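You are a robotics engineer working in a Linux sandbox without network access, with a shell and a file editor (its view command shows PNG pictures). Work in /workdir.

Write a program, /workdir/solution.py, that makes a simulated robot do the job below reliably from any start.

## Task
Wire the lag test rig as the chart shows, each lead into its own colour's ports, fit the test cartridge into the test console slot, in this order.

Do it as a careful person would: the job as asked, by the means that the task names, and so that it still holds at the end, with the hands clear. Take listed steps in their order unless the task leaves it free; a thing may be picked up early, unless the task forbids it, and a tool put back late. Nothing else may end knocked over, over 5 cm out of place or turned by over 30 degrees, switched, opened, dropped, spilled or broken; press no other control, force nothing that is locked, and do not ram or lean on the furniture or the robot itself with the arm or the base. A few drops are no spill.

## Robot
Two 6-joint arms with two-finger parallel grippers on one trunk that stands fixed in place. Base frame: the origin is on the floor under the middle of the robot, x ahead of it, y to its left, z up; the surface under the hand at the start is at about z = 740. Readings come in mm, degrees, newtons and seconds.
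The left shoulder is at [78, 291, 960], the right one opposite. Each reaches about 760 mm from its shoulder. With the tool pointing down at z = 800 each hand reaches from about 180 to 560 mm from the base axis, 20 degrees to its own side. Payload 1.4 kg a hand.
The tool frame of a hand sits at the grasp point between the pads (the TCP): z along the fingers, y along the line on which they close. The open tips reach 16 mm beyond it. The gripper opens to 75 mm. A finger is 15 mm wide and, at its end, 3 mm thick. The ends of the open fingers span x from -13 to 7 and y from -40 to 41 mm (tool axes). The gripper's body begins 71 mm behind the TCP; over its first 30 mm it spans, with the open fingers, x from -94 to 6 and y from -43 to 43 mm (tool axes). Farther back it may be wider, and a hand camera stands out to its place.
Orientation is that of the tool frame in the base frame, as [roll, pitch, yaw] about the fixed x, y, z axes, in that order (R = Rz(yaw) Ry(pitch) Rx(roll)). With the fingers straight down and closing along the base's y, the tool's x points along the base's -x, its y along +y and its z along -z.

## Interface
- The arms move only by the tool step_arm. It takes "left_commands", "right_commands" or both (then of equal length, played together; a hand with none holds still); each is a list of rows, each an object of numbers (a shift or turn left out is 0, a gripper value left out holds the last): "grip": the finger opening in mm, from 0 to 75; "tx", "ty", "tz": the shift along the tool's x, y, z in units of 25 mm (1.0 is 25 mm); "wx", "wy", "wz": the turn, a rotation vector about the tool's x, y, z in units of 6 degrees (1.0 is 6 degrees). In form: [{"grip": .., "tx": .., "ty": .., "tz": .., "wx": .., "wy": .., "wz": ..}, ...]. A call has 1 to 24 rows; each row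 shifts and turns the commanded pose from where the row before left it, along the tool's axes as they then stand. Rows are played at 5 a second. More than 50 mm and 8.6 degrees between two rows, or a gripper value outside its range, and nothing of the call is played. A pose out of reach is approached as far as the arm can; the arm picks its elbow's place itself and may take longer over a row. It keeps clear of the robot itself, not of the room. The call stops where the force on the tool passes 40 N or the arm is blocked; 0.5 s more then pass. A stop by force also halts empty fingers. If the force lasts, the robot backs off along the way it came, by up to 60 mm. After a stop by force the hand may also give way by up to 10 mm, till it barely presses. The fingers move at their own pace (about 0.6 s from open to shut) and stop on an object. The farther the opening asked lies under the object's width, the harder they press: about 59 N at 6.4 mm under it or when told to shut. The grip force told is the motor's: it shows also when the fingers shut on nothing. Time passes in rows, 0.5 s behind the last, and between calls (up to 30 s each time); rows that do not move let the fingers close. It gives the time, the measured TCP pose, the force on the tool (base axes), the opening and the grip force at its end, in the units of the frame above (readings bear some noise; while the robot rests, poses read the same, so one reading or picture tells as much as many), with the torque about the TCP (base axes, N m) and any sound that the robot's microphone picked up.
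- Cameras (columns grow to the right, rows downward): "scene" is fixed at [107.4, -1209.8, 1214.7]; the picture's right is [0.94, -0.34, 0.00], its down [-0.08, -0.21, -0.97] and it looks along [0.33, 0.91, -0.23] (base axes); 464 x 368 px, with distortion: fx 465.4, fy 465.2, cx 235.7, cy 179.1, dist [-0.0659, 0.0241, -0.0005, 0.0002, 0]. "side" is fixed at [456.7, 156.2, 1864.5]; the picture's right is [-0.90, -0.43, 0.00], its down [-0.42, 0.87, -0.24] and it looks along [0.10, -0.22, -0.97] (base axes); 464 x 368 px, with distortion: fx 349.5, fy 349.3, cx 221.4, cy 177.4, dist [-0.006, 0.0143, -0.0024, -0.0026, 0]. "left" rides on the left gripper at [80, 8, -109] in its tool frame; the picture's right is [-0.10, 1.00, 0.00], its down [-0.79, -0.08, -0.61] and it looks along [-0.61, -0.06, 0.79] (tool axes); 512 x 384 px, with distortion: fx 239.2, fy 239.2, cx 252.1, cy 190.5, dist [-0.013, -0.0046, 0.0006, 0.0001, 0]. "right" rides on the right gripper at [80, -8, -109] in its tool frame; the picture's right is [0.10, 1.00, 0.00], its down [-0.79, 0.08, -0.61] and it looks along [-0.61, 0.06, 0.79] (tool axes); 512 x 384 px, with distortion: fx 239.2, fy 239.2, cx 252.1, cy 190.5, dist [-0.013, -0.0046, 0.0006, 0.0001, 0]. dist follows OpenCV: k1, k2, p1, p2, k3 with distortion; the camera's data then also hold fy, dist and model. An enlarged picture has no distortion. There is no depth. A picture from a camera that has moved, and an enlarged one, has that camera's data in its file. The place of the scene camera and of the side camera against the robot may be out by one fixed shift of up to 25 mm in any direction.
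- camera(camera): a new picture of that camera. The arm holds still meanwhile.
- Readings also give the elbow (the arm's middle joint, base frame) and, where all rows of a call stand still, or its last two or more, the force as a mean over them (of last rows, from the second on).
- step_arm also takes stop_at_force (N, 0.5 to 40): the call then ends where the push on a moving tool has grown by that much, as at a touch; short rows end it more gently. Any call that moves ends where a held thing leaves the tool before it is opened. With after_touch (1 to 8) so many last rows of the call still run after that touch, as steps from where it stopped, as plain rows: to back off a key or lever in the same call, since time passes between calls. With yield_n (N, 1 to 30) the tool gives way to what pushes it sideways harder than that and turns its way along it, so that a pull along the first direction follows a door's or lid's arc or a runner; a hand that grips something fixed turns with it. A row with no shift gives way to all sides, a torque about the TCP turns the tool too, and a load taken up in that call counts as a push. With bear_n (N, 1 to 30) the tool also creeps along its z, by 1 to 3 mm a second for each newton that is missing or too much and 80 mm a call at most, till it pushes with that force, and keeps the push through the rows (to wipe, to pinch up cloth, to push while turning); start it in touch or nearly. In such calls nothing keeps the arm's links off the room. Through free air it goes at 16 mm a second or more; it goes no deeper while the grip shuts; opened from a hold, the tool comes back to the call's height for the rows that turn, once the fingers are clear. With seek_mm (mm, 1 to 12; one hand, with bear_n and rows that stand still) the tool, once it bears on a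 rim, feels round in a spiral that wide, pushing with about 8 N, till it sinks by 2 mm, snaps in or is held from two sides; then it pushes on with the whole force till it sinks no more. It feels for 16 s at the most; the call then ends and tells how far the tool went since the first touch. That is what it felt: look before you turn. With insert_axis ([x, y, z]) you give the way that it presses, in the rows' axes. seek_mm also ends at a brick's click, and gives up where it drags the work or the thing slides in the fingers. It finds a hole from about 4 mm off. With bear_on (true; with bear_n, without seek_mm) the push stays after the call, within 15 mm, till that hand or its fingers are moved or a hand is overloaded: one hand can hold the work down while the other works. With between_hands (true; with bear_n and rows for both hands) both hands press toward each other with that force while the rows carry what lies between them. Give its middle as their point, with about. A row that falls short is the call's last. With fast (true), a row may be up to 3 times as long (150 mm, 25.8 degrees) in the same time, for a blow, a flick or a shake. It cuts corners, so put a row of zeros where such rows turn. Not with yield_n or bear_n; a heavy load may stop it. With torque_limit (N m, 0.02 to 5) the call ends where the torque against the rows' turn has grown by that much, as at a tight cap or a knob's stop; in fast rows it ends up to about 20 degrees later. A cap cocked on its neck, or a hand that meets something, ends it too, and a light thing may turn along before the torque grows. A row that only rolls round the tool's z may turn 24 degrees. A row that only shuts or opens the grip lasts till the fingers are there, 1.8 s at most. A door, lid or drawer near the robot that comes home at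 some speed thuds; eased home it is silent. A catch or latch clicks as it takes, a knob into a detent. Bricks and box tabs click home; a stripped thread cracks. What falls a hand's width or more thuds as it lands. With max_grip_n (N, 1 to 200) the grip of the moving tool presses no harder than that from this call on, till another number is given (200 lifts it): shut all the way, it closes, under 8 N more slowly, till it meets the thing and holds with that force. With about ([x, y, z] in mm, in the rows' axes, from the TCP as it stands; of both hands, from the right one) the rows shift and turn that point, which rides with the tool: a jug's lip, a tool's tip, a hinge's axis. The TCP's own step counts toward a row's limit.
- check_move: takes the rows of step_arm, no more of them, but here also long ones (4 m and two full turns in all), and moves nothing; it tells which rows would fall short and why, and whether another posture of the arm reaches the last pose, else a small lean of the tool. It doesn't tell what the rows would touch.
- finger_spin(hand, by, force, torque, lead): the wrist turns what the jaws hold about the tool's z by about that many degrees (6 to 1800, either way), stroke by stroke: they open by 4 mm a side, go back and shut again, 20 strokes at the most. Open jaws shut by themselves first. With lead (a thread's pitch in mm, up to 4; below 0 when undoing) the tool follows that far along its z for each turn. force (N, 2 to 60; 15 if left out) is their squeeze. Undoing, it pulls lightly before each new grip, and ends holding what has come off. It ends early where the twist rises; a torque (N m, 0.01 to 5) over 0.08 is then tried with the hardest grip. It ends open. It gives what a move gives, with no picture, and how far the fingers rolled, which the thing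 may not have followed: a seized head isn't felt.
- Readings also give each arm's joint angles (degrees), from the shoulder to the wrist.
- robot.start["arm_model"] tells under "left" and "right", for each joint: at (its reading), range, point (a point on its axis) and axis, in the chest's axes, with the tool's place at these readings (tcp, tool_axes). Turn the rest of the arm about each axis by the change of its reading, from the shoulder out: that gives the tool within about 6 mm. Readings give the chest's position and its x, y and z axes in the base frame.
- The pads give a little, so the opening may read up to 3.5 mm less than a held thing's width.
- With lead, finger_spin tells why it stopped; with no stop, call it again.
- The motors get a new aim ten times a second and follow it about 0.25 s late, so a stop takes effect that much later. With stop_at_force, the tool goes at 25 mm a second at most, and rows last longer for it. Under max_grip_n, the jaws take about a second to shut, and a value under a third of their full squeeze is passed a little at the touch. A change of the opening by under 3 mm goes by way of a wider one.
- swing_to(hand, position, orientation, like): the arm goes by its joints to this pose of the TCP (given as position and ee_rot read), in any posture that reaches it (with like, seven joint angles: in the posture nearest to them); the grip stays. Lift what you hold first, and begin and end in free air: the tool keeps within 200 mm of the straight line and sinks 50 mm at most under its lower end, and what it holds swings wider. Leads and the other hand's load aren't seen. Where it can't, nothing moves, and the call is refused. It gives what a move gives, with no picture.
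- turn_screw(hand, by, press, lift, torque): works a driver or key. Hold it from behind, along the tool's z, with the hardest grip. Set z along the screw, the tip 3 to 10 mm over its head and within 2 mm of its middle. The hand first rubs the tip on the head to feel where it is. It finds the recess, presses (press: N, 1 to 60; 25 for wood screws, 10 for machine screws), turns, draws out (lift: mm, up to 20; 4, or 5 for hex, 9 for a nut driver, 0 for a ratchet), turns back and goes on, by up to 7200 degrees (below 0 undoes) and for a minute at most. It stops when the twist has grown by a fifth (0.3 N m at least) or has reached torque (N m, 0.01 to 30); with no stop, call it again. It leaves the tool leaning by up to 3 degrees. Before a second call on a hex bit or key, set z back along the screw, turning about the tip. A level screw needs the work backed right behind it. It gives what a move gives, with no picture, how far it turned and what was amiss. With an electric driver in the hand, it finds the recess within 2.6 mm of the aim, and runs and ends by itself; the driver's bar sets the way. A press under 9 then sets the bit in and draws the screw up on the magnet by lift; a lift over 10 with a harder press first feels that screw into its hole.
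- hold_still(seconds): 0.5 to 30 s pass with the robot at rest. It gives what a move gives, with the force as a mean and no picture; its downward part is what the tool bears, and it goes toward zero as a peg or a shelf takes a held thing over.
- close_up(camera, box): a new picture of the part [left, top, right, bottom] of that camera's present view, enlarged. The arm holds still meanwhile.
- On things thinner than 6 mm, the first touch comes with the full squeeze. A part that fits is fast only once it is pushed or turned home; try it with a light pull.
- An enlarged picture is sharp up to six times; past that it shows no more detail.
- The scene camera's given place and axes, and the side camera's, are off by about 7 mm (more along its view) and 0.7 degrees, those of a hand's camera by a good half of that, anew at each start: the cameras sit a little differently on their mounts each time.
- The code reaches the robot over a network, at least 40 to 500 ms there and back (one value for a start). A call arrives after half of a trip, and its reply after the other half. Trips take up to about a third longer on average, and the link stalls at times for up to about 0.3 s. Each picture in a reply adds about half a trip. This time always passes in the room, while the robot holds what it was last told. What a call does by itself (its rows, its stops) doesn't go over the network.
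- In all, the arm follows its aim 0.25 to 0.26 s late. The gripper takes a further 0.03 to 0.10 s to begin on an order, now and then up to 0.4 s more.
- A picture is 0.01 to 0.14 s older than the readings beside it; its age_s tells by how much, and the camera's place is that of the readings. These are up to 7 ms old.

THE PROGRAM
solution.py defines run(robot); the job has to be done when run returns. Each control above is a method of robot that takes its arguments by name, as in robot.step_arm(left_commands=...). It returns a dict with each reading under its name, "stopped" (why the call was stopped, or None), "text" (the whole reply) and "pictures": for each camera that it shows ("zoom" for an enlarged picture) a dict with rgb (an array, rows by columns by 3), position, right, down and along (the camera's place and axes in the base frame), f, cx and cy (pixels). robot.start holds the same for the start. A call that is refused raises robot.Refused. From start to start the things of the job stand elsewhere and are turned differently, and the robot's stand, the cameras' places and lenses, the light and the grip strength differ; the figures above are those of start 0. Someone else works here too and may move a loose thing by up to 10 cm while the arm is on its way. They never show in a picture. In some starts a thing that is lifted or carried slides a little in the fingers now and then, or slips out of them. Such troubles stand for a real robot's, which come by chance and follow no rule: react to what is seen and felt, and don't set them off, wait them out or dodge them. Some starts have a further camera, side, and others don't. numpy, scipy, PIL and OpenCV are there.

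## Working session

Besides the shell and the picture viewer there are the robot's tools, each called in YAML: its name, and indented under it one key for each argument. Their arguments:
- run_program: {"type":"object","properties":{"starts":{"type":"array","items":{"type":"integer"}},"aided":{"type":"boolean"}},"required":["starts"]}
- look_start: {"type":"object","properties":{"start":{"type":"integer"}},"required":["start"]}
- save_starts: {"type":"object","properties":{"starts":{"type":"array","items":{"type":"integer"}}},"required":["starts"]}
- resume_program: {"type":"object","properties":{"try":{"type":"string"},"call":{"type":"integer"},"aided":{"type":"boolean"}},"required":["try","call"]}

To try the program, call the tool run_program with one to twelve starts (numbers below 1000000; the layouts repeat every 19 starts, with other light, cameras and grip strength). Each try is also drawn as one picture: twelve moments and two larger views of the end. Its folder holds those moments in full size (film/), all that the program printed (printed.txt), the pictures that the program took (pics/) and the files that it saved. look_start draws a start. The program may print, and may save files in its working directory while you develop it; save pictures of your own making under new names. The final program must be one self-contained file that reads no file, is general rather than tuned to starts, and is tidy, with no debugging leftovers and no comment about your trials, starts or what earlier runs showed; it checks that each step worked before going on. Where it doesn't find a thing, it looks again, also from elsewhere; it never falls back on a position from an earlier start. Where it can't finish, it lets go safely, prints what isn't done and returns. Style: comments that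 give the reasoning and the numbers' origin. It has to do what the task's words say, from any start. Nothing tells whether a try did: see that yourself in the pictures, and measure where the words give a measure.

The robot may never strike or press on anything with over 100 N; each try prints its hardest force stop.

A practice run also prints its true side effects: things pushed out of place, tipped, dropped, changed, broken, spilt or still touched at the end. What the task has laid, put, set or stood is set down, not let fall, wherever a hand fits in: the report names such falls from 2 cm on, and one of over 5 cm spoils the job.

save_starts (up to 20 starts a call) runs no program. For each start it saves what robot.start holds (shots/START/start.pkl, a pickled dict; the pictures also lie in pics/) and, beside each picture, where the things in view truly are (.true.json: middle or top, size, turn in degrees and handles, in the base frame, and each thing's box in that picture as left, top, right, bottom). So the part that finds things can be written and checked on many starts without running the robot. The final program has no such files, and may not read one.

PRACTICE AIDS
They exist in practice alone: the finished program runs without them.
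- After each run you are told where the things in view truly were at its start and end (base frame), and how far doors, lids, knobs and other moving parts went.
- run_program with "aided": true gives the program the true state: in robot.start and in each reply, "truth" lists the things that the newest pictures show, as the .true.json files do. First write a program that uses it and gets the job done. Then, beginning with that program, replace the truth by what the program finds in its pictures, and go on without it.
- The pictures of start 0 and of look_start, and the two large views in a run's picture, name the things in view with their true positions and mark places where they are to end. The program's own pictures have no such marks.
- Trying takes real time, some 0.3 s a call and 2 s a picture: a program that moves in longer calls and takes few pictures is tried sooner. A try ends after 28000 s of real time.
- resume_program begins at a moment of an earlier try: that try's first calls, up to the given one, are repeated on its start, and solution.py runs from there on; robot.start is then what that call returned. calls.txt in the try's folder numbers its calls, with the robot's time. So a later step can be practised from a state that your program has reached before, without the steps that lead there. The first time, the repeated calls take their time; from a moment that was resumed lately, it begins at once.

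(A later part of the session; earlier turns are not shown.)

View /workdir/tmp/a.png

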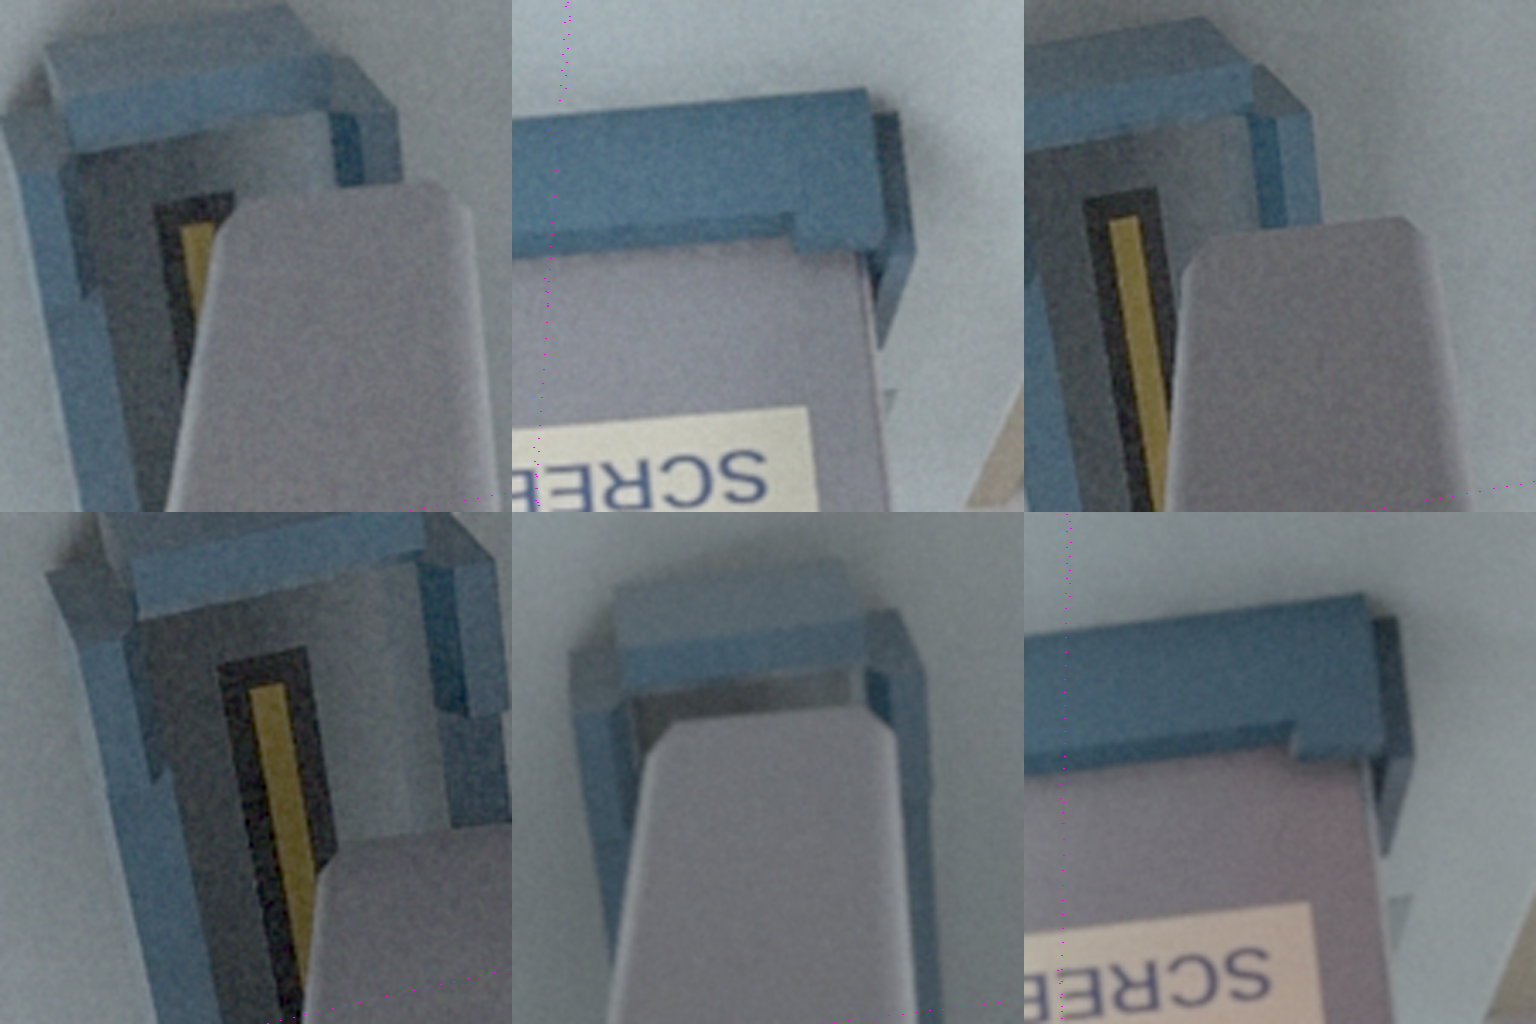

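```bash
cd /workdir && ls && wc -l src/*.py && cat src/a_head.py src/b_arm.py
```

```text
build.py
dev
ed.py
mont.py
pics
pushes.py
runs
seg.sh
shots
solution.py
src
src_v1
start0
tmp
touches.py
   111 src/a_head.py
   297 src/b_arm.py
   111 src/c_picture.py
   243 src/d_rig.py
    92 src/e_edges.py
    90 src/f_plug.py
    54 src/g_cartridge.py
   121 src/h_scene.py
   202 src/m_job.py
   140 src/n_grasp.py
   344 src/p_wire.py
   187 src/r_fit.py
    10 src/z_run.py
  2002 total
"""Wire the lag test rig (seven leads, fourteen plugs), then fit the test cartridge.

The arms' readings are some degrees off, so the program first calibrates both arms on the rig's
own port rings and goes on refining that with every picture of them. Each plug is measured where
it lies, again in the fingers, and is then steered to its hole in enlarged pictures that show pin
and ring together. Lengths are mm, angles degrees, forces N. Sizes of things were measured in
enlarged pictures; where things stand is always found anew.
"""
import collections
import functools
import itertools

import cv2
import numpy as np
from scipy import ndimage
from scipy.spatial import ConvexHull, cKDTree

X, Y, Z = np.eye(3)

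# ---------------------------------------------------------------------------- the things' sizes
# The rig's frame: origin on the bench under the first port, x into the fronts, y to the left.
# The ports in the chart's order, with each one's distance to the right of the first.
PORTS = [("yellow", 0), ("white", 36),
         ("yellow", 135), ("white", 169), ("green", 219), ("blue", 253), ("red", 287),
         ("green", 357), ("blue", 391), ("red", 425), ("black", 487), ("purple", 523),
         ("black", 600), ("purple", 636)]
PORT_HEIGHT = 29.5
# Radii at which a port changes colour: hole, metal rim, casing, coloured ring, grey border.
RING_EDGES = np.array([2.3, 2.9, 4.5, 8.3, 9.1])
# Hues with the bench balanced to BENCH_RGB; white and black are told by brightness.
HUES = {"red": 2, "yellow": 49, "green": 128, "blue": 226, "purple": 274}
COLOURS = list(dict(PORTS))
BENCH_RGB = np.array([0.54, 0.50, 0.43], np.float32)


def ports_of(colour):
    return [index for index, port in enumerate(PORTS) if port[0] == colour]


class Failed(Exception):
    """A step did not work; the message says what was seen or felt."""


# ------------------------------------------------------------------------------------- geometry
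def rot(vector):
    """Rotation matrix of a rotation vector in degrees."""
    return cv2.Rodrigues(np.radians(np.asarray(vector, float)))[0]


def rotvec(matrix):
    """Rotation vector in degrees; cv2 rounds tiny turns to zero, so those are read off directly."""
    sine = (matrix - matrix.T)[[2, 0, 1], [1, 2, 0]] / 2
    small = norm(sine) < 1e-3 and np.trace(matrix) > 0
    return np.degrees(sine if small else cv2.Rodrigues(matrix)[0].ravel())


def norm(v):
    return np.linalg.norm(v, axis=-1)


def unit(v):
    return v / np.maximum(norm(v), 1e-9)[..., None]


def wrap(angle):
    return (angle + 180) % 360 - 180


def ramp(value, zero, one):
    """0 at the first limit, 1 at the second, and level beyond them."""
    return np.clip((value - zero) / (one - zero), 0, 1)


def heading(v):
    return np.degrees(np.arctan2(v[1], v[0]))


def level(yaw):
    """The level unit vector with that heading."""
    return np.array([np.cos(np.radians(yaw)), np.sin(np.radians(yaw)), 0.0])


def orthonormal(matrix):
    u, _, v = np.linalg.svd(matrix)
    return u @ v


def hand_axes(pitch, yaw=0.0, roll=0.0):
    """Tool axes with the fingers raised by pitch from straight down toward the heading yaw."""
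    return rot(yaw * Z) @ rot(roll * X) @ rot(-pitch * Y) @ np.diag([-1.0, 1.0, -1.0])


def putting(point, target, axes):
    """The hand's pose, with these axes, that puts a point of the tool frame on target."""
    return target - axes @ point, axes


def grid(origin, axis_a, values_a, axis_b, values_b):
    """Points of a plane: rows run along axis_a, columns along axis_b."""
    return origin + values_a[:, None, None] * axis_a + values_b[None, :, None] * axis_b


def plan_distance(points, others):
    """Each point's distance, seen from above, from the nearest of the others; 100 at most."""
    return np.minimum(cKDTree(others[:, :2]).query(points[..., :2])[0], 100)


def box_corners(low, high):
    return np.array(list(itertools.product(*zip(low, high))), float)


# --------------------------------------------------------------------------------------- an arm
JOINTS = [0, 1, 3, 4, 5, 6]                     # the third of the seven listed joints is a dummy
# Identified from the gap between commanded and read angles, in free air and pressing on the bench.
STIFFNESS = np.radians([80, 80, 80, 10, 10, 10])            # N m per degree
FRICTION = np.array([0.35, 1.3, 0.9, 0.65, 0.6, 0.6])       # degrees of lag before a joint moves
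DAMPING = np.array([0, 0, 0, 0.15, 0.15, 0.15])             # s by which the wrist trails the rest
# Identified by comparing the readings with camera poses from pictures: behind the motor each
# joint has some play (degrees) and gives elastically (degrees per N m).
PLAY = np.array([0.14, 0, 0, 0, 0.2, 0.05])
GIVE = np.array([0.06, 0.035, 0.02, 0.2, 0.2, 0.5])
# At rest a joint sticks, and then jumps. The smallest steps come from a kick of one row: the step
# is KICK_GAIN times what the kick has over KICK, at least LEAST_STEP, give or take STEP_SCATTER.
KICK = np.array([1.0, 2.4, 1.65, 1.35, 1.15, 1.15])
KICK_GAIN = np.array([0.6, 0.5, 0.75, 0.52, 0.53, 0.55])
LEAST_STEP = np.array([0.1, 0.18, 0.3, 0.2, 0.17, 0.2])
STEP_SCATTER = np.array([0.12, 0.15, 0.25, 0.12, 0.12, 0.2])
MOST_BIAS = np.array([1.0, 1.5, 2, 4, 4, 1])                # degrees; about 4 N at the fingers
ROW_TIME = 0.2
# A finger as convex pieces, by their corners: tool x, distance out from the pad's face, tool z.
# First the pad and the rounded tip behind it, which are exact; then the rest, which is generous.
FINGER = [[(5.2, 0, 13.8), (-5.7, 0, 13.8), (-27.1, 0, -10.8), (5.2, 1, 13.8), (5.2, 4, -20.8)],
          [(5.2, 1.65, 14.75), (5.2, 2.35, 14.65), (5.2, 3.1, 13.6), (5.2, 9.3, -20.8),
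           (5.2, 1, 13.8), (5.2, 1, -20.8)],
          [(6, 0, -20), (6, 9.3, -20), (-27, 0, -10), (-27, 8, -10), (6, 0, -71), (6, 25, -52),
           (6, 25, -71), (-94, 0, -52), (-94, 25, -52), (-94, 25, -71)]]


def finger_pieces(gap, pieces=FINGER):
    """Corner points (tool frame) of the convex pieces of both fingers at that opening."""
    return [(np.array(piece) + gap / 2 * Y) * [1, side, 1] for side in (-1, 1) for piece in pieces]


def hand_clearance(points, gap):
    """How far each point (tool frame) lies outside the fingers, the gripper and its camera."""
    solids = finger_pieces(gap, [FINGER[0] + FINGER[1] + [(-27.1, 6, -10.8), (-5.7, 3, 13.8)], FINGER[2]])
    solids += [box_corners((-94, -48, -101), (6, 48, -68)), box_corners((-90, -40, -190), (35, 40, -101)),
               box_corners((64, -24, -125), (96, 24, -93))]
    planes = [ConvexHull(solid).equations for solid in solids]
    return np.min([(points @ faces[:, :3].T + faces[:, 3]).max(1) for faces in planes], 0)


class Arm:
    """Kinematics and joint-space control of one arm. Poses are true ones unless called read."""

    def __init__(self, robot, side):
        self.robot, self.side, self.sign = robot, side, 1 if side == "left" else -1
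        model = robot.start["arm_model"][side]
        chest = np.round(robot.start["chest position"])
        self.zero = np.array(model["at"])[JOINTS]
        self.points = np.array(model["point"])[JOINTS] + chest
        self.axes = unit(np.array(model["axis"])[JOINTS])
        self.tcp = np.array(model["tcp"]) + chest
        self.tool = orthonormal(np.array(model["tool_axes"]).T)
        self.low, self.high = (np.array(model["range"])[JOINTS] + [2, -2]).T
        self.low[2] = 18.0                      # the elbow is straight at 14 and is stopped at 16
        first = robot.start["pictures"][side]
        self.mount = self.tool.T @ (first["position"] - self.tcp)
        self.mount_axes = self.tool.T @ camera_axes(first)
        # Calibrated errors: joint zeros (6), camera shift (3), camera turn (3), and the error of
        # the TCP in the start pose (3), which is only some mm however wrong the joint zeros are.
        self.errors = np.zeros(15)
        self.start_levers = self.jacobian(self.zero)[:3]
        self.lag = np.array([-FRICTION, FRICTION])          # when last moving down, and up
        self.bias = np.zeros(6)                 # the lead that a steady load needs, such as a cable's
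        self.kick = np.array([KICK, KICK])
        self.command = (self.tcp.copy(), self.tool.copy())
        self.q = self.q_command = self.zero.copy()
        self.way = np.zeros(6)                  # from -1 to 1: on which side the play is taken up
        self.heard, self.in_step = "", True
        self.take(robot.start)

    def forward(self, q):
        """TCP, tool axes, and each joint's axis and a point on it, at the joint angles q."""
        turn, shift, axes, points = np.eye(3), np.zeros(3), [], []
        for axis, point, angle in zip(self.axes, self.points, q - self.zero):
            axes.append(turn @ axis)
            points.append(turn @ point + shift)
            step = rot(axis * angle)
            shift, turn = shift + turn @ (point - step @ point), turn @ step
        return turn @ self.tcp + shift, turn @ self.tool, np.array(axes), np.array(points)

    def jacobian(self, q, point=np.zeros(3)):
        """Shift of a tool point (mm) and turn of the tool (degrees) per degree of each joint."""
        p, r, axes, points = self.forward(q)
        return np.vstack([np.radians(np.cross(axes, p + r @ point - points)).T, axes.T])

    def inverse(self, p, r, q):
        """Joint angles near q for that pose, or None if it is out of reach."""
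        for _ in range(40):
            now, axes = self.forward(q)[:2]
            miss = np.r_[p - now, rotvec(r @ axes.T)]
            if abs(miss).max() < 0.01:
                return q
            j = self.jacobian(q)
            step = np.linalg.solve(j.T @ j + 1e-4 * np.eye(6), j.T @ miss)
            q = np.clip(q + step / max(1, abs(step).max() / 20), self.low - 3, self.high + 6)
        return None

    def weight_torque(self, q):
        """What the motors need to carry the arm; rough link masses (kg) are good enough."""
        p, r, axes, at = self.forward(q)
        masses = [(1.5, (at[1] + at[2]) / 2), (1.0, (at[2] + at[3]) / 2), (0.45, at[4]),
                  (0.4, at[5]), (0.7, p + r @ [-40, 0, -80])]
        torque = np.zeros(6)
        for n, (mass, centre) in enumerate(masses, 2):
            torque[:n] += (np.cross(centre - at[:n], mass * 9.81e-3 * Z) * axes[:n]).sum(1)
        return torque

    def misreading(self, torque):
        """True minus read joint angles under those motor torques."""
        return self.errors[:6] - PLAY * np.tanh(torque / 0.2) - GIVE * torque

    @property
    def base_shift(self):
        return self.errors[12:] - self.start_levers @ self.errors[:6]

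    @property
    def at_rest(self):
        """The command under which the arm stays where it is and presses on nothing."""
        return self.q + self.bias

    def motor_torque(self, q):
        lead = self.q_command - q
        pressing = lead - np.clip(lead, -1.3 * FRICTION, 1.3 * FRICTION)
        return self.weight_torque(q) + STIFFNESS * (FRICTION * self.way + pressing)

    def pose(self, loaded=True):
        torque = self.motor_torque(self.q) if loaded else self.weight_torque(self.q)
        p, r = self.forward(self.q + self.misreading(torque))[:2]
        return p + self.base_shift, r

    def where(self, point):
        p, r = self.pose()
        return p + r @ point

    def reaches(self, p, r):
        return self.angles_for(p, r, np.array([0, 30, 95, 40, 90, 0.0])) is not None

    def angles_for(self, p, r, near=None):
        """The readings at which the hand truly has that pose, or None if out of reach."""
        q = self.inverse(p - self.base_shift, r, self.q if near is None else near)
        if q is None:
            return None
        q = q - self.misreading(self.weight_torque(q))
        return q if np.all((q > self.low) & (q < self.high)) else None

    def take(self, reply):
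        self.reply = reply
        # The angles are rounded to 0.1 degrees, which is 0.9 mm at the hand; its position is finer.
        q = np.array(reply[self.side + "_joint angles"])[JOINTS]
        levers = self.jacobian(q)[:3]
        miss = reply[self.side + "_position"] - self.forward(q)[0]
        q = q + levers.T @ np.linalg.solve(levers @ levers.T + 20 * np.eye(3), miss)
        moved, lead = (q - self.q) * (abs(q - self.q) > 0.06), self.q_command - q
        driven = abs(lead) > np.where(moved, 0.6, 1.5) * FRICTION
        self.q, self.way = q, np.where(driven, np.sign(lead), np.clip(self.way + moved / 0.12, -1, 1))
        self.heard += str(reply.get("heard", ""))
        self.gap = reply[self.side + "_finger_gap"]
        self.force = np.array(reply[self.side + "_wrist_force"])

    def play(self, commands, grip=None, rest=2):
        """Command these joint angles, one a row, then let the slow wrist come to rest."""
        rows, (p, r) = [], self.command
        for q in commands:
            goal, axes = self.forward(np.clip(q, self.low - 1, self.high + 1))[:2]
            shift, turn = goal - p, rotvec(r.T @ axes)
            parts = int(max(norm(shift) / 48, norm(turn) / 8.3)) + 1    # a row's limits
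            for _ in range(parts):
                values = np.r_[r.T @ shift / 25, turn / 6] / parts
                rows.append(dict(zip(("tx", "ty", "tz", "wx", "wy", "wz"), map(float, values))))
                r = r @ rot(turn / parts)
            p, self.q_command = goal, np.clip(q, self.low - 1, self.high + 1)
        rows += [{"tx": 0.0} for _ in range(rest)]
        if grip is not None:
            rows[0]["grip"] = float(grip)
        self.command = (p, r)
        for first in range(0, len(rows), 24):
            self.take(self.robot.step_arm(**{self.side + "_commands": rows[first:first + 24]}))
            if self.reply["stopped"] or "out of reach" in self.reply["text"]:
                # The robot then goes on from about where the tool has got to.
                self.q_command, self.command = self.q, self.forward(self.q)[:2]
                self.in_step = False
                log("STOP", self.reply["text"][:1200])  # DEV
                raise Failed(f"{self.side} arm: {self.reply['stopped'] or 'out of reach'}")

    def get_in_step(self):
        """After a stop, find the commanded pose again: going to and fro, friction cancels out."""
        step, lags = np.where(self.q - self.low > self.high - self.q, -1.0, 1.0), []
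        step[1] = -1.0                          # the shoulder goes up first
        start = self.q_command
        for sizes in ((2, 4, 5), (3, 1, 0)):
            self.play([start + size * step for size in sizes], rest=3)
            lags.append(self.q_command - self.q)
        self.q_command = start - np.mean(lags, 0) + self.bias * [1, 1, 1, 0, 0, 0]
        log("resync", self.q_command - start)  # DEV
        self.command, self.in_step = self.forward(self.q_command)[:2], True

    def grip(self, opening):
        self.play([], grip=opening, rest=2)

    def pressing(self, point, force, ahead=0.0, eagerness=0.7):
        """The command under which a tool point presses with that force and is about to follow it.

        The wrist is eight times softer than the arm, so a command straight ahead would press askew.
        """
        levers = self.jacobian(self.q, point)
        rates = np.linalg.solve(levers.T @ levers + 0.01 * np.eye(6), levers[:3].T @ unit(force))
        friction = np.where(rates > 0, self.lag[1], self.lag[0]) * ramp(abs(rates), 0, 0.02)
        load = np.degrees(levers[:3].T @ force) / 1000 / STIFFNESS
        return self.at_rest + ahead * rates + eagerness * friction * [1, 1, 1, 0, 0, 0] + load

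    def ease_to(self, command, then=(), rest=1):
        """Change the command by at most 2.5 degrees a row, so that the force changes gently."""
        count = int(abs(command - self.q_command).max() / 2.5) + 2
        self.play(list(np.linspace(self.q_command, command, count)[1:]) + list(then), rest=rest)

    def follow(self, path, grip=None, rest=2):
        """Move the joints along path, leading each by its friction in the way that it goes."""
        commands, before = [], self.q
        lead = np.clip(self.q_command - self.at_rest, *self.lag)
        for q in path:
            step = q - before
            wanted = np.where(step > 0, self.lag[1], self.lag[0])
            lead = np.where(abs(step) > 0.02, wanted, 0.8 * lead)
            commands.append(q + self.bias + lead + DAMPING * step / ROW_TIME)
            before = q
        start = self.q
        self.play(commands + [path[-1] + self.bias + lead], grip, rest - 1)
        # What is left of the lead beyond friction is borne by a load.
        lead, slack = self.q_command - self.q, FRICTION + DAMPING * abs(step)
        self.bias = np.clip(np.clip(self.bias * [0.8, 0.8, 0.8, 0.3, 0.3, 0.3], lead - slack, lead + slack),
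                            -MOST_BIAS, MOST_BIAS)
        # A joint that has just slid to rest in free air shows its present friction.
        slid = ((self.q - start) * np.sign(step) > 0.15) & (abs(step) > 0.02)
        seen = np.clip((lead - self.bias) * np.sign(step), 0.3 * FRICTION, 1.5 * FRICTION)
        for joint in np.flatnonzero(slid):
            way = int(step[joint] > 0)
            self.lag[way, joint] += 0.5 * (seen[joint] * np.sign(step[joint]) - self.lag[way, joint])

    def move(self, *poses, grip=None, step=30.0, rest=2):
        """Go through the poses (position, axes) in straight lines, by step mm a row."""
        (p, r), q, path = self.pose(loaded=False), self.q, []
        for goal, axes in poses:
            turn = rotvec(axes @ r.T)
            parts = int(max(norm(goal - p) / step, norm(turn) / 6)) + 1
            for share in np.arange(1, parts + 1) / parts:
                found = self.angles_for(p + share * (goal - p), rot(share * turn) @ r, q)
                if found is not None:
                    q = found
                    path.append(q)
                elif share == 1 and goal is poses[-1][0]:
                    raise Failed(f"the {self.side} hand cannot reach {np.round(goal)}")
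            p, r = goal, axes
        self.follow(path, grip, rest)

    def shift(self, *offsets, **options):
        """Go to these offsets from here. Straight up or down, no sideways joint stirs."""
        p, r = self.pose(loaded=False)
        self.move(*((p + offset, r) for offset in offsets), **options)

    def nudge(self, step):
        """A small step of the joints: by kicks if it is tiny, learning how hard they must be."""
        start, way = self.q, (step > 0).astype(int)
        if abs(step).max() > 1.5:
            return self.follow([start + step / 2, start + step])
        kick = np.sign(step) * (self.kick[way, range(6)] + abs(step) / KICK_GAIN)
        self.play([self.at_rest + kick, self.at_rest + step], rest=0)
        short = step - (self.q - start)
        # A shortfall well over the scatter means a load; the rest is put down to the kick.
        load = short - np.clip(short, -2 * STEP_SCATTER, 2 * STEP_SCATTER)
        self.bias = np.clip(self.bias + load, -MOST_BIAS, MOST_BIAS)
        short = (short - load) * np.sign(step)
        self.kick[way, range(6)] = np.clip(self.kick[way, range(6)] + 0.6 * short / KICK_GAIN,
                                           0.6 * KICK, 1.7 * KICK)
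        log("   nudge", step, self.q - start, self.bias, lvl=2)  # DEV

    def settle(self, point, target, axes, tolerance, weights=np.eye(3), tries=6):
        """Nudge till the readings put a tool point on target; weights say which misses matter.

        Every joint that moves adds scatter, so the set of joints that promises most is used.
        """
        for left in range(tries, -1, -1):
            p, r = self.pose()
            miss = np.r_[weights @ (target - p - r @ point), 0.25 * rotvec(axes @ r.T)]
            log("  settle", miss[:3], miss[3:] * 4, lvl=2)  # DEV
            if norm(miss[:3]) < tolerance and norm(miss[3:]) < 0.6 or not left:
                return norm(miss[:3])
            levers = self.jacobian(self.q, point)
            levers, options = np.vstack([weights @ levers[:3], 0.25 * levers[3:]]), []
            for used in np.array(list(itertools.product((0, 1), repeat=6)))[1:]:
                step = np.linalg.lstsq(levers * used, miss, rcond=1e-6)[0]
                step = used * np.sign(step) * np.maximum(abs(step), LEAST_STEP)
                scatter = levers * (used * STEP_SCATTER + 0.1 * abs(step))
                options.append((norm(miss - levers @ step) ** 2 + (scatter ** 2).sum(), list(step)))
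            self.nudge(np.array(min(options)[1]))
```

```bash
cd /workdir && cat src/p_wire.py
```

```text
# --------------------------------------------------------------------------------------- wiring
WIGGLE, NOD = np.array([0, 0, 0, 0, 2.5, 0]), np.array([0, 0.8, 0, 0, 0, 0])     # about friction's size
LIGHT_TOUCH = np.array([0, 0, 0, -2.2, 0, 0])   # the wrist's pitch alone then presses with 1 N
MOST_LEAD = 138.0           # a command 150 mm from the hand stops the arm as blocked
HOME = 11.5                 # a pin is 14 mm deep when home, and 9.5 at most before the port's catch


class Wiring:
    def __init__(self, place):
        self.place, self.rig = place, place.rig
        self.loose = {colour: [] for colour in COLOURS}     # where the loose plugs were last seen
        self.covers = collections.Counter()                 # (upper, lower): a loose lead on another
        self.made_way = set()                               # ports before which room has been made

    # ---- finding
    def open_ports(self, colour):
        return [index for index in ports_of(colour) if index not in self.place.plugged]

    def take_stock(self, arm):
        """Note the plugs in that arm's half of the bench, and the leads that lie on or by them."""
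        for y in (110, -90):
            point = self.rig.world([-125, self.place.middle(arm) + arm.sign * y, 0])
            self.place.face(arm, point, 320)
            scene = Scene(self.place, point, [self.place.zoom(arm, point, 2)])
            for colour in COLOURS:
                for plug in scene.loose_plugs(colour)[:2]:
                    if len(self.loose[colour]) < 2 and all(norm(plug[:2] - known[:2]) > 12 for known in self.loose[colour]):
                        self.loose[colour].append(plug)
                        near = plug[:3] + patch(range(0, 42, 2), range(-14, 15)) @ rot(plug[3] * Z).T
                        for other in set(COLOURS) - {colour}:
                            self.covers[other, colour] += 10 * (scene.shows(other, near[None]) > 0.3).mean()

    def pairs(self, colour):
        """The lead's loose plugs, each with its port: the left one goes left, so as not to twist it."""
        plugs, ports = self.loose[colour], self.open_ports(colour)
        if len(plugs) == 2:
            left = rot(90 * Z) @ (level(plugs[0][3]) + level(plugs[1][3]) + 0.5 * X)
            return list(zip(sorted(plugs, key=lambda plug: -plug[:3] @ left), ports))
        return [(plug, min(ports, key=lambda index: norm(self.rig.port(index) - plug[:3]))) for plug in plugs if ports]

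    def order(self):
        """The order of leads in which the wired ones are least in the way of the rest."""
        def hinders(first, later):
            # A wired lead is a U, 185 mm deep, whose bend stays near where it lay.
            ends = np.array([-PORTS[index][1] for index in ports_of(first)])
            bends = [self.rig.local(plug[:3] - 160 * level(plug[3]))[1] for plug in self.loose[first]]
            bend = np.clip(np.mean(bends + [ends.mean()]), ends[1] - 20, ends[0] + 20)
            xs, cost = np.linspace(-185, 0, 60), self.covers[later, first]
            for end, (plug, index) in itertools.product(ends, self.pairs(later)):
                ys = end + (bend - end) * ramp(xs, -40, -185) ** 1.6
                at, tail = (self.rig.local(plug[:3] - back * level(plug[3])) for back in (0, 90))
                cost += (1 + ramp(at[0], -110, -50)) / (1 + (np.hypot(xs - at[0], ys - at[1]).min() / 20) ** 3)
                # Worst is a plug that has to be carried over a cable that its own passes under.
                sides = np.array([point[1] - np.interp(point[0], xs, ys) for point in (at, tail)])
                sides *= np.sign(-PORTS[index][1] - end)
                cost += 3 * ramp(sides[0], 10, -10) * ramp(sides[1], -20, 10) * ramp(at[0], -190, -160)
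            return cost

        cost = {pair: hinders(*pair) for pair in itertools.permutations(COLOURS, 2)}
        return min(itertools.permutations(COLOURS),
                   key=lambda order: sum(map(cost.get, itertools.combinations(order, 2))))

    def locate(self, colour):
        """Look for the lead's loose plugs: where they were, at its ports, then ever farther off."""
        before_ports = self.rig.world([-100, -np.mean([PORTS[i][1] for i in ports_of(colour)]), PLUG_RADIUS])
        known, count = self.loose[colour], len(self.open_ports(colour))
        points = [np.r_[np.mean(known, 0)[:2], before_ports[2]]] if known else []
        for point in points + [before_ports + [x, y, 0] for x, y in [(20, 0), (-110, 0), (-30, -150), (-30, 150)]]:
            for _ in range(2):
                point = self.rig.world(np.minimum(self.rig.local(point), [-60, 10, PLUG_RADIUS]))
                scene = self.place.look_around(point)
                plugs = scene.loose_plugs(colour)[:count]
                if not plugs or norm(np.mean(plugs, 0)[:2] - point[:2]) < 70:
                    break
                point = np.mean(plugs, 0)[:3]
            if plugs:
                # A plug that is hidden just now is taken to lie where it did.
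                known = sorted(known, key=lambda old: -norm(old[:3] - plugs[0][:3]))
                self.loose[colour] = (plugs + known * (len(known) == 2))[:count]
                return [LeadEnd(self.place, scene, colour, plug) for plug in plugs]
        raise Failed(f"no loose {colour} plug is to be seen")

    def choose(self, colour):
        """Which plug goes next, into which port, and by which grasp."""
        ends, choices = self.locate(colour), []
        pairs = self.pairs(colour)
        for end, (k, (plug, index)) in itertools.product(ends, enumerate(pairs)):
            grasp = end.best_grasp(index) if plug is end.plug else None
            if grasp:
                # The other plug stays put only if this one goes away from it; else it is pushed to the fronts.
                apart = (1 - 2 * k) * (self.rig.port(index) - pairs[k - 1][0][:3])[1]
                choices.append((grasp.cost + 1.5 * ramp(apart, 150, -20), end, index, grasp))
        if not choices:
            raise Failed(f"neither hand gets at the {colour} plug")
        return min(choices, key=lambda choice: choice[0])[1:]

    # ---- picking up and laying down
    def lower(self, grasp, target):
        """Line the fingers up over the target, then go straight down."""
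        arm, point = grasp.arm, grasp.point
        weights = np.diag([0.5, 1, 0.15]) @ rot((90 - heading(grasp.axes[:, 1])) * Z)
        arm.settle(point, np.r_[target[:2], arm.where(point)[2]], grasp.axes, 1.0, weights, 4)
        arm.shift((target - arm.where(point)) * Z, step=6, rest=3)
        if (arm.where(point) - target)[2] > 3:  # the soft wrist gives way to a mere brush with a cable
            log("short", weights @ (arm.where(point) - target) / [0.5, 1, 0.15])  # DEV
            arm.shift(target - arm.where(point), step=2, rest=3)
        log("down", weights @ (arm.where(point) - target) / [0.5, 1, 0.15])  # DEV

    def pick(self, end, grasp):
        arm, point, axes, plug = grasp.arm, grasp.point, grasp.axes, end.plug
        log("PLUG", end.colour, arm.side, self.rig.local(plug[:3]), plug[3:], "cost", grasp.cost, grasp.direct, grasp.back, grasp.opening, None if grasp.entry is None else (grasp.entry - grasp.target) @ axes[:, 1])  # DEV
        height = max(grasp.target[2] + 20, end.top(grasp.target[None], 45) + 15)
        self.place.travel(arm, putting(point, np.r_[grasp.target[:2], height], axes), grip=grasp.opening)
        # A last look from close by: is it still there, and how far to the side?
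        picture = self.place.zoom(arm, plug[:3], 4)
        fit = Fit([(picture, picture.clear(1))], lying, plug_outline, plug, [3, 3, 2, 5, 4], 4)
        shift = (fit.values[:3] - plug[:3]) @ rot(plug[3] * Z)
        log("hover", shift, fit.values[3] - plug[3], fit.share(), len(fit.parts))  # DEV
        if len(fit.parts) > 60 and (fit.share() < 0.45 or norm(shift) > 9):
            raise Failed(f"the {end.colour} plug no longer shows where it lay")
        aside = (fit.values[:3] - plug[:3]) * (fit.share() > 0.55)
        # Too low a grasp does no harm; from too high a one the round body slips out.
        aside[2] = max(aside[2] - 1.5, self.rig.bench + PLUG_RADIUS - grasp.target[2])
        if grasp.entry is not None:
            arm.move(putting(point, np.r_[grasp.entry[:2], height] + aside, axes), grip=1, step=8)
            self.lower(grasp, grasp.entry + aside)
            arm.move(putting(point, np.r_[grasp.target[:2], grasp.entry[2]] + aside, axes), step=5, rest=1)
            arm.grip(grasp.opening)
            self.place.zoom(arm, grasp.target, 3)  # DEV
        self.lower(grasp, grasp.target + aside - 0.5 * Z)
        arm.grip(0)
        log("closed", arm.gap)  # DEV
        if arm.gap < 0.8:
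            raise Failed(f"the fingers shut beside the {end.colour} plug")

    def lift(self, end, grasp, goal):
        """Draw the plug out from under other leads, and raise it over all that lies on its way."""
        way_out = end.way_out(grasp)
        top = end.top(np.linspace(grasp.target, goal, 12), 45)
        rise = np.clip(top + 22, self.rig.bench + 36, self.rig.bench + 80) - grasp.target[2]
        log("lift", way_out, rise)  # DEV
        grasp.arm.shift(4 * Z, way_out + 5 * Z, way_out + max(rise, 8) * Z, step=12)

    def lay_anew(self, end, index, grasp):
        """Put the lifted plug on a free spot, from where it can be taken directly."""
        spot, (p, r) = end.free_spot(index, grasp)
        log("lay anew", self.rig.local(spot[:3]), spot[3])  # DEV
        grasp.arm.move((np.r_[p[:2], grasp.arm.pose()[0][2]], r), (p + Z, r), step=14)
        end.plug[:4] = spot
        self.place.let_go(grasp.arm)

    def make_way(self, colour):
        """Lay back the other leads' plugs that lie right before this lead's ports."""
        for index, other in itertools.product(self.open_ports(colour), COLOURS):
            def in_the_way(plug):
                return norm((plug[:2] - self.rig.port(index)[:2]) / [85, 26]) < 1

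            if other != colour and (index, other) not in self.made_way and any(map(in_the_way, self.loose[other])):
                self.made_way.add((index, other))
                log("MAKE WAY", index, other)  # DEV
                for end in [end for end in self.locate(other) if in_the_way(end.plug)][:1]:
                    goal = next(port for plug, port in self.pairs(other) if plug is end.plug)
                    grasp = end.best_grasp(goal)
                    if grasp:
                        self.pick(end, grasp)
                        self.lift(end, grasp, grasp.target - 60 * X)
                        self.lay_anew(end, goal, grasp)

    # ---- the plug in the fingers
    def pin_picture(self, arm, hold):
        tip, axes = in_hand(hold)
        picture = self.place.zoom(arm, arm.where(tip - 8 * axes[:, 0]), 5)
        picture.gap = 2 * PLUG_RADIUS           # the pads give, so the opening reads too small
        return picture

    def measure_hold(self, picture, hold, reach=3.0):
        """How the plug lies in the fingers; if it isn't as expected, it may have slid or turned."""
        view = [(picture, picture.clear(0.4))]
        fit = Fit(view, held, plug_outline, hold, [4, 0.7, 3, 2, 8], reach)
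        if fit.share() < 0.72:
            fit = max([fit] + [Fit(view, held, plug_outline, [hold[0] + x, 0, z, 0, rise], [4, 0.7, 3, 2, 8], 3)
                               for x in (-6, 0, 6) for z in (-3, 2) for rise in (-12, 0, 12)], key=Fit.share)
        log("hold", fit.values, fit.share(), fit.share(PIN))  # DEV
        return fit.values if fit.share() > 0.55 else None

    def snagged(self, picture, colour, hold):
        """Whether another lead shows across the held plug's body; it would be dragged and kinked."""
        body = picture.cover(plug_pieces(*held(picture, hold))[BODY:], 0) * picture.clear(0.5) > 0
        rgb = cv2.GaussianBlur(self.rig.balanced(picture), (0, 0), 3)
        if colour in HUES:
            share = (hue_strength(rgb, HUES[colour])[body] < 0.12).mean()
        else:
            share = (np.max([hue_strength(rgb, hue)[body] for hue in HUES.values()], 0) > 0.35).mean()
        log("snag", share)  # DEV
        return share > 0.15

    # ---- plugging in
    def depth(self, arm, index, tip):
        return (arm.where(tip) - self.rig.port(index)) @ self.rig.axes[:, 0]

    def aim(self, arm, index, hold):
        """From one picture: the hold, the tip's place from the hole's middle, and, supposing that
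        the pin's round end rests on the front, how far off the hole it does."""
        picture, inward = self.pin_picture(arm, hold), self.rig.axes[:, 0]
        seen = self.measure_hold(picture, hold, 1.5)
        if seen is None:
            raise Failed("the plug does not show between the fingers")
        # Against the port's rings the pin's end is uncertain, so only a real slide is taken over.
        hold = seen if norm(in_hand(seen)[0] - in_hand(hold)[0]) > 1.2 else hold
        tip, axes = held(picture, hold)
        hole = self.rig.fit_ring(picture, index, picture.clear(0.3, plug_pieces(tip, axes)), 3.5)
        log("  noring" if hole is None else "  ring ok", lvl=2)  # DEV
        hole = self.rig.port(index) if hole is None else hole
        ray = tip - 1.6 * axes[:, 0] - picture.eye
        resting = picture.eye + ray * ((hole - picture.eye) @ inward - 1.6) / (ray @ inward)
        return hold, tip - hole, resting + 1.6 * inward - hole

    def touch(self, arm, index, hold):
        """Line the pin up and swing it onto the hole by the wrist's pitch alone; returns the hold.

        With all other joints stuck in their friction, this swing is exact and meets the front softly.
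        It raises the plug's nose by 3 degrees, so the plug starts that much nose down.
        """
        tip, inward = in_hand(hold)[0], self.rig.axes[:, 0]
        axes = rot(3 * self.rig.axes[:, 1]) @ self.place.home_pose(index, hold)[1]
        lever = -arm.jacobian(arm.q, tip)[:3, 3]
        swing = unit(lever)
        start = -0.1 * inward - 7 * swing + 0.3 * Z
        arm.move(putting(tip, self.rig.port(index) + start, axes), step=7, rest=3)
        hold, offset, _ = self.aim(arm, index, hold)
        tip = in_hand(hold)[0]
        hole = arm.where(tip) - offset
        arm.settle(tip, hole + start, arm.pose()[1], 0.8, np.eye(3) - 0.85 * np.outer(swing, swing), 6)
        angle = ((hole - arm.where(tip)) @ swing + 1) / norm(lever)
        step = LIGHT_TOUCH - angle * np.eye(6)[3]
        arm.play([arm.at_rest + share * step for share in (0.5, 0.75, 1)], rest=1)
        return hold

    def push_home(self, arm, index, tip):
        """Press harder and harder, shaking the joints out of their friction, till the port snaps."""
        arm.heard = ""
        for force in (8, 11, 13, 15, 17, 19, 21, 23):
            command = arm.pressing(tip, force * self.rig.axes[:, 0], 3, 1)
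            excess = max(1, norm(arm.forward(command)[0] - arm.forward(arm.q)[0]) / MOST_LEAD)
            command = arm.q + (command - arm.q) / excess
            arm.ease_to(command, [command + NOD, command - np.roll(NOD, 1), command])
            log("push", force, (arm.where(tip) - self.rig.port(index)) @ self.rig.axes, arm.heard)  # DEV
            if "snap" in arm.heard or self.depth(arm, index, tip) < 2.5 or excess > 1.15:
                break
        depth = PIN_LENGTH if "snap" in arm.heard else min(self.depth(arm, index, tip), HOME - 1)
        if depth > 5:
            self.place.plugged[index] = depth
            arm.ease_to(arm.at_rest)
            self.place.let_go(arm)

    def plug_in(self, arm, index, hold):
        before, axes = self.place.home_pose(index, hold, -18)
        arm.move((np.r_[before[:2], max(before[2], arm.pose()[0][2])], axes), step=20, rest=1)
        for _ in range(5):
            hold = self.touch(arm, index, hold)
            for _ in range(3):
                # The hole's chamfer takes the pin from 2 mm off; a sideways wiggle widens that.
                tip = in_hand(hold)[0]
                command = arm.pressing(tip, 4.5 * self.rig.axes[:, 0])
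                arm.ease_to(command, [command + side * WIGGLE + nod * NOD for side in (1, -1) for nod in (0, 1)]
                            + [command])
                log("feel", (arm.where(tip) - self.rig.port(index)) @ self.rig.axes)  # DEV
                if self.depth(arm, index, tip) > 1:
                    self.push_home(arm, index, tip)
                if index in self.place.plugged:
                    return
                arm.ease_to(arm.at_rest + LIGHT_TOUCH)
                hold, offset, miss = self.aim(arm, index, hold)
                log("MISS", offset @ self.rig.axes, miss @ self.rig.axes)  # DEV
                if norm(miss) > 3:              # outside the raised rim, over which it won't slide
                    break
                # Slide the pin along the front, by elbow and wrist, till it drops into the hole.
                step = np.zeros(6)
                step[2:5] = np.linalg.lstsq(arm.jacobian(arm.q, in_hand(hold)[0])[:3, 2:5], -miss, rcond=0.05)[0]
                step *= abs(step) > [9, 9, 0.2, 0, 0.1, 9]
                command = arm.at_rest + LIGHT_TOUCH + np.sign(step) * [0, 0, 1.1, 0, 1.4, 0]
                arm.play([command + step / 2, command + step], rest=1)
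            arm.ease_to(arm.at_rest - LIGHT_TOUCH)
            arm.move(self.place.home_pose(index, hold, -20), step=10)
        raise Failed("the pin does not find its hole")

    def next_plug(self, colour):
        """Take one loose plug of that lead and plug it in, or lay it where that can be done."""
        end, index, grasp = self.choose(colour)
        log("PORT", index)  # DEV
        arm, hold = grasp.arm, np.array([grasp.back - HOLD_AT, 0, 0, 0, 0])
        self.pick(end, grasp)
        self.lift(end, grasp, self.rig.port(index) - 40 * X)
        picture = self.pin_picture(arm, hold)
        hold = self.measure_hold(picture, hold) if grasp.direct else None
        if hold is not None and self.snagged(picture, colour, hold):
            raise Failed("another lead has come up with the plug")
        if hold is None or not self.place.serves(arm, index, hold) or self.place.room(*self.place.home_pose(index, hold), 12) < 0.5:
            return self.lay_anew(end, index, grasp)
        self.plug_in(arm, index, hold)
        self.loose[colour] = [other for other in self.loose[colour] if other is not end.plug]

    def check(self, indices):
        """See which of these ports hold their plug, and push home any plug that sticks halfway."""
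        scene = self.place.look_around(np.mean([self.rig.port(index) for index in indices], 0) - 45 * X)
        for index in indices:
            depth = scene.depth_in(index)
            log("CHECK", index, depth)  # DEV
            # The pictures give the depth to a millimetre; in doubt it counts whether the port snapped.
            limit = HOME - 1 if self.place.plugged.pop(index, 0) > HOME else HOME + 1
            if depth is not None:
                self.place.plugged[index] = PIN_LENGTH if depth > limit else min(depth, HOME - 1)
        for index in indices:
            depth = self.place.plugged.get(index, HOME)
            if depth < HOME:
                # With the hand lying flatter the soft wrist has a shorter lever, and presses harder.
                tip = self.rig.port(index) + depth * self.rig.axes[:, 0]
                end = LeadEnd(self.place, scene, PORTS[index][0], np.r_[tip - HOLD_AT * self.rig.axes[:, 0], self.rig.pose[3], 0])
                grasp = end.best_grasp(index, (31, 34), [(44, 0, 0)])
                if grasp:
                    self.pick(end, grasp)
                    p, r = grasp.arm.pose()
                    self.push_home(grasp.arm, index, (tip - p) @ r)

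    def missing(self):
        return [index for index in range(len(PORTS)) if self.place.plugged.get(index, 0) < HOME]

    def wire_all(self):
        order = self.order()
        log("ORDER", order, [len(v) for v in self.loose.values()])  # DEV
        for _ in range(3):
            for colour in order:
                for _ in range(7):
                    if self.open_ports(colour):
                        ckpt(self, colour)  # DEV
                        self.place.attempt(self.make_way, colour)
                        self.place.attempt(self.next_plug, colour)
            for group in (range(10, 14), range(7, 10), range(4, 7), range(4)):
                ckpt(self, None)  # DEV
                self.place.attempt(self.check, group)
            if not self.missing():
                return
```

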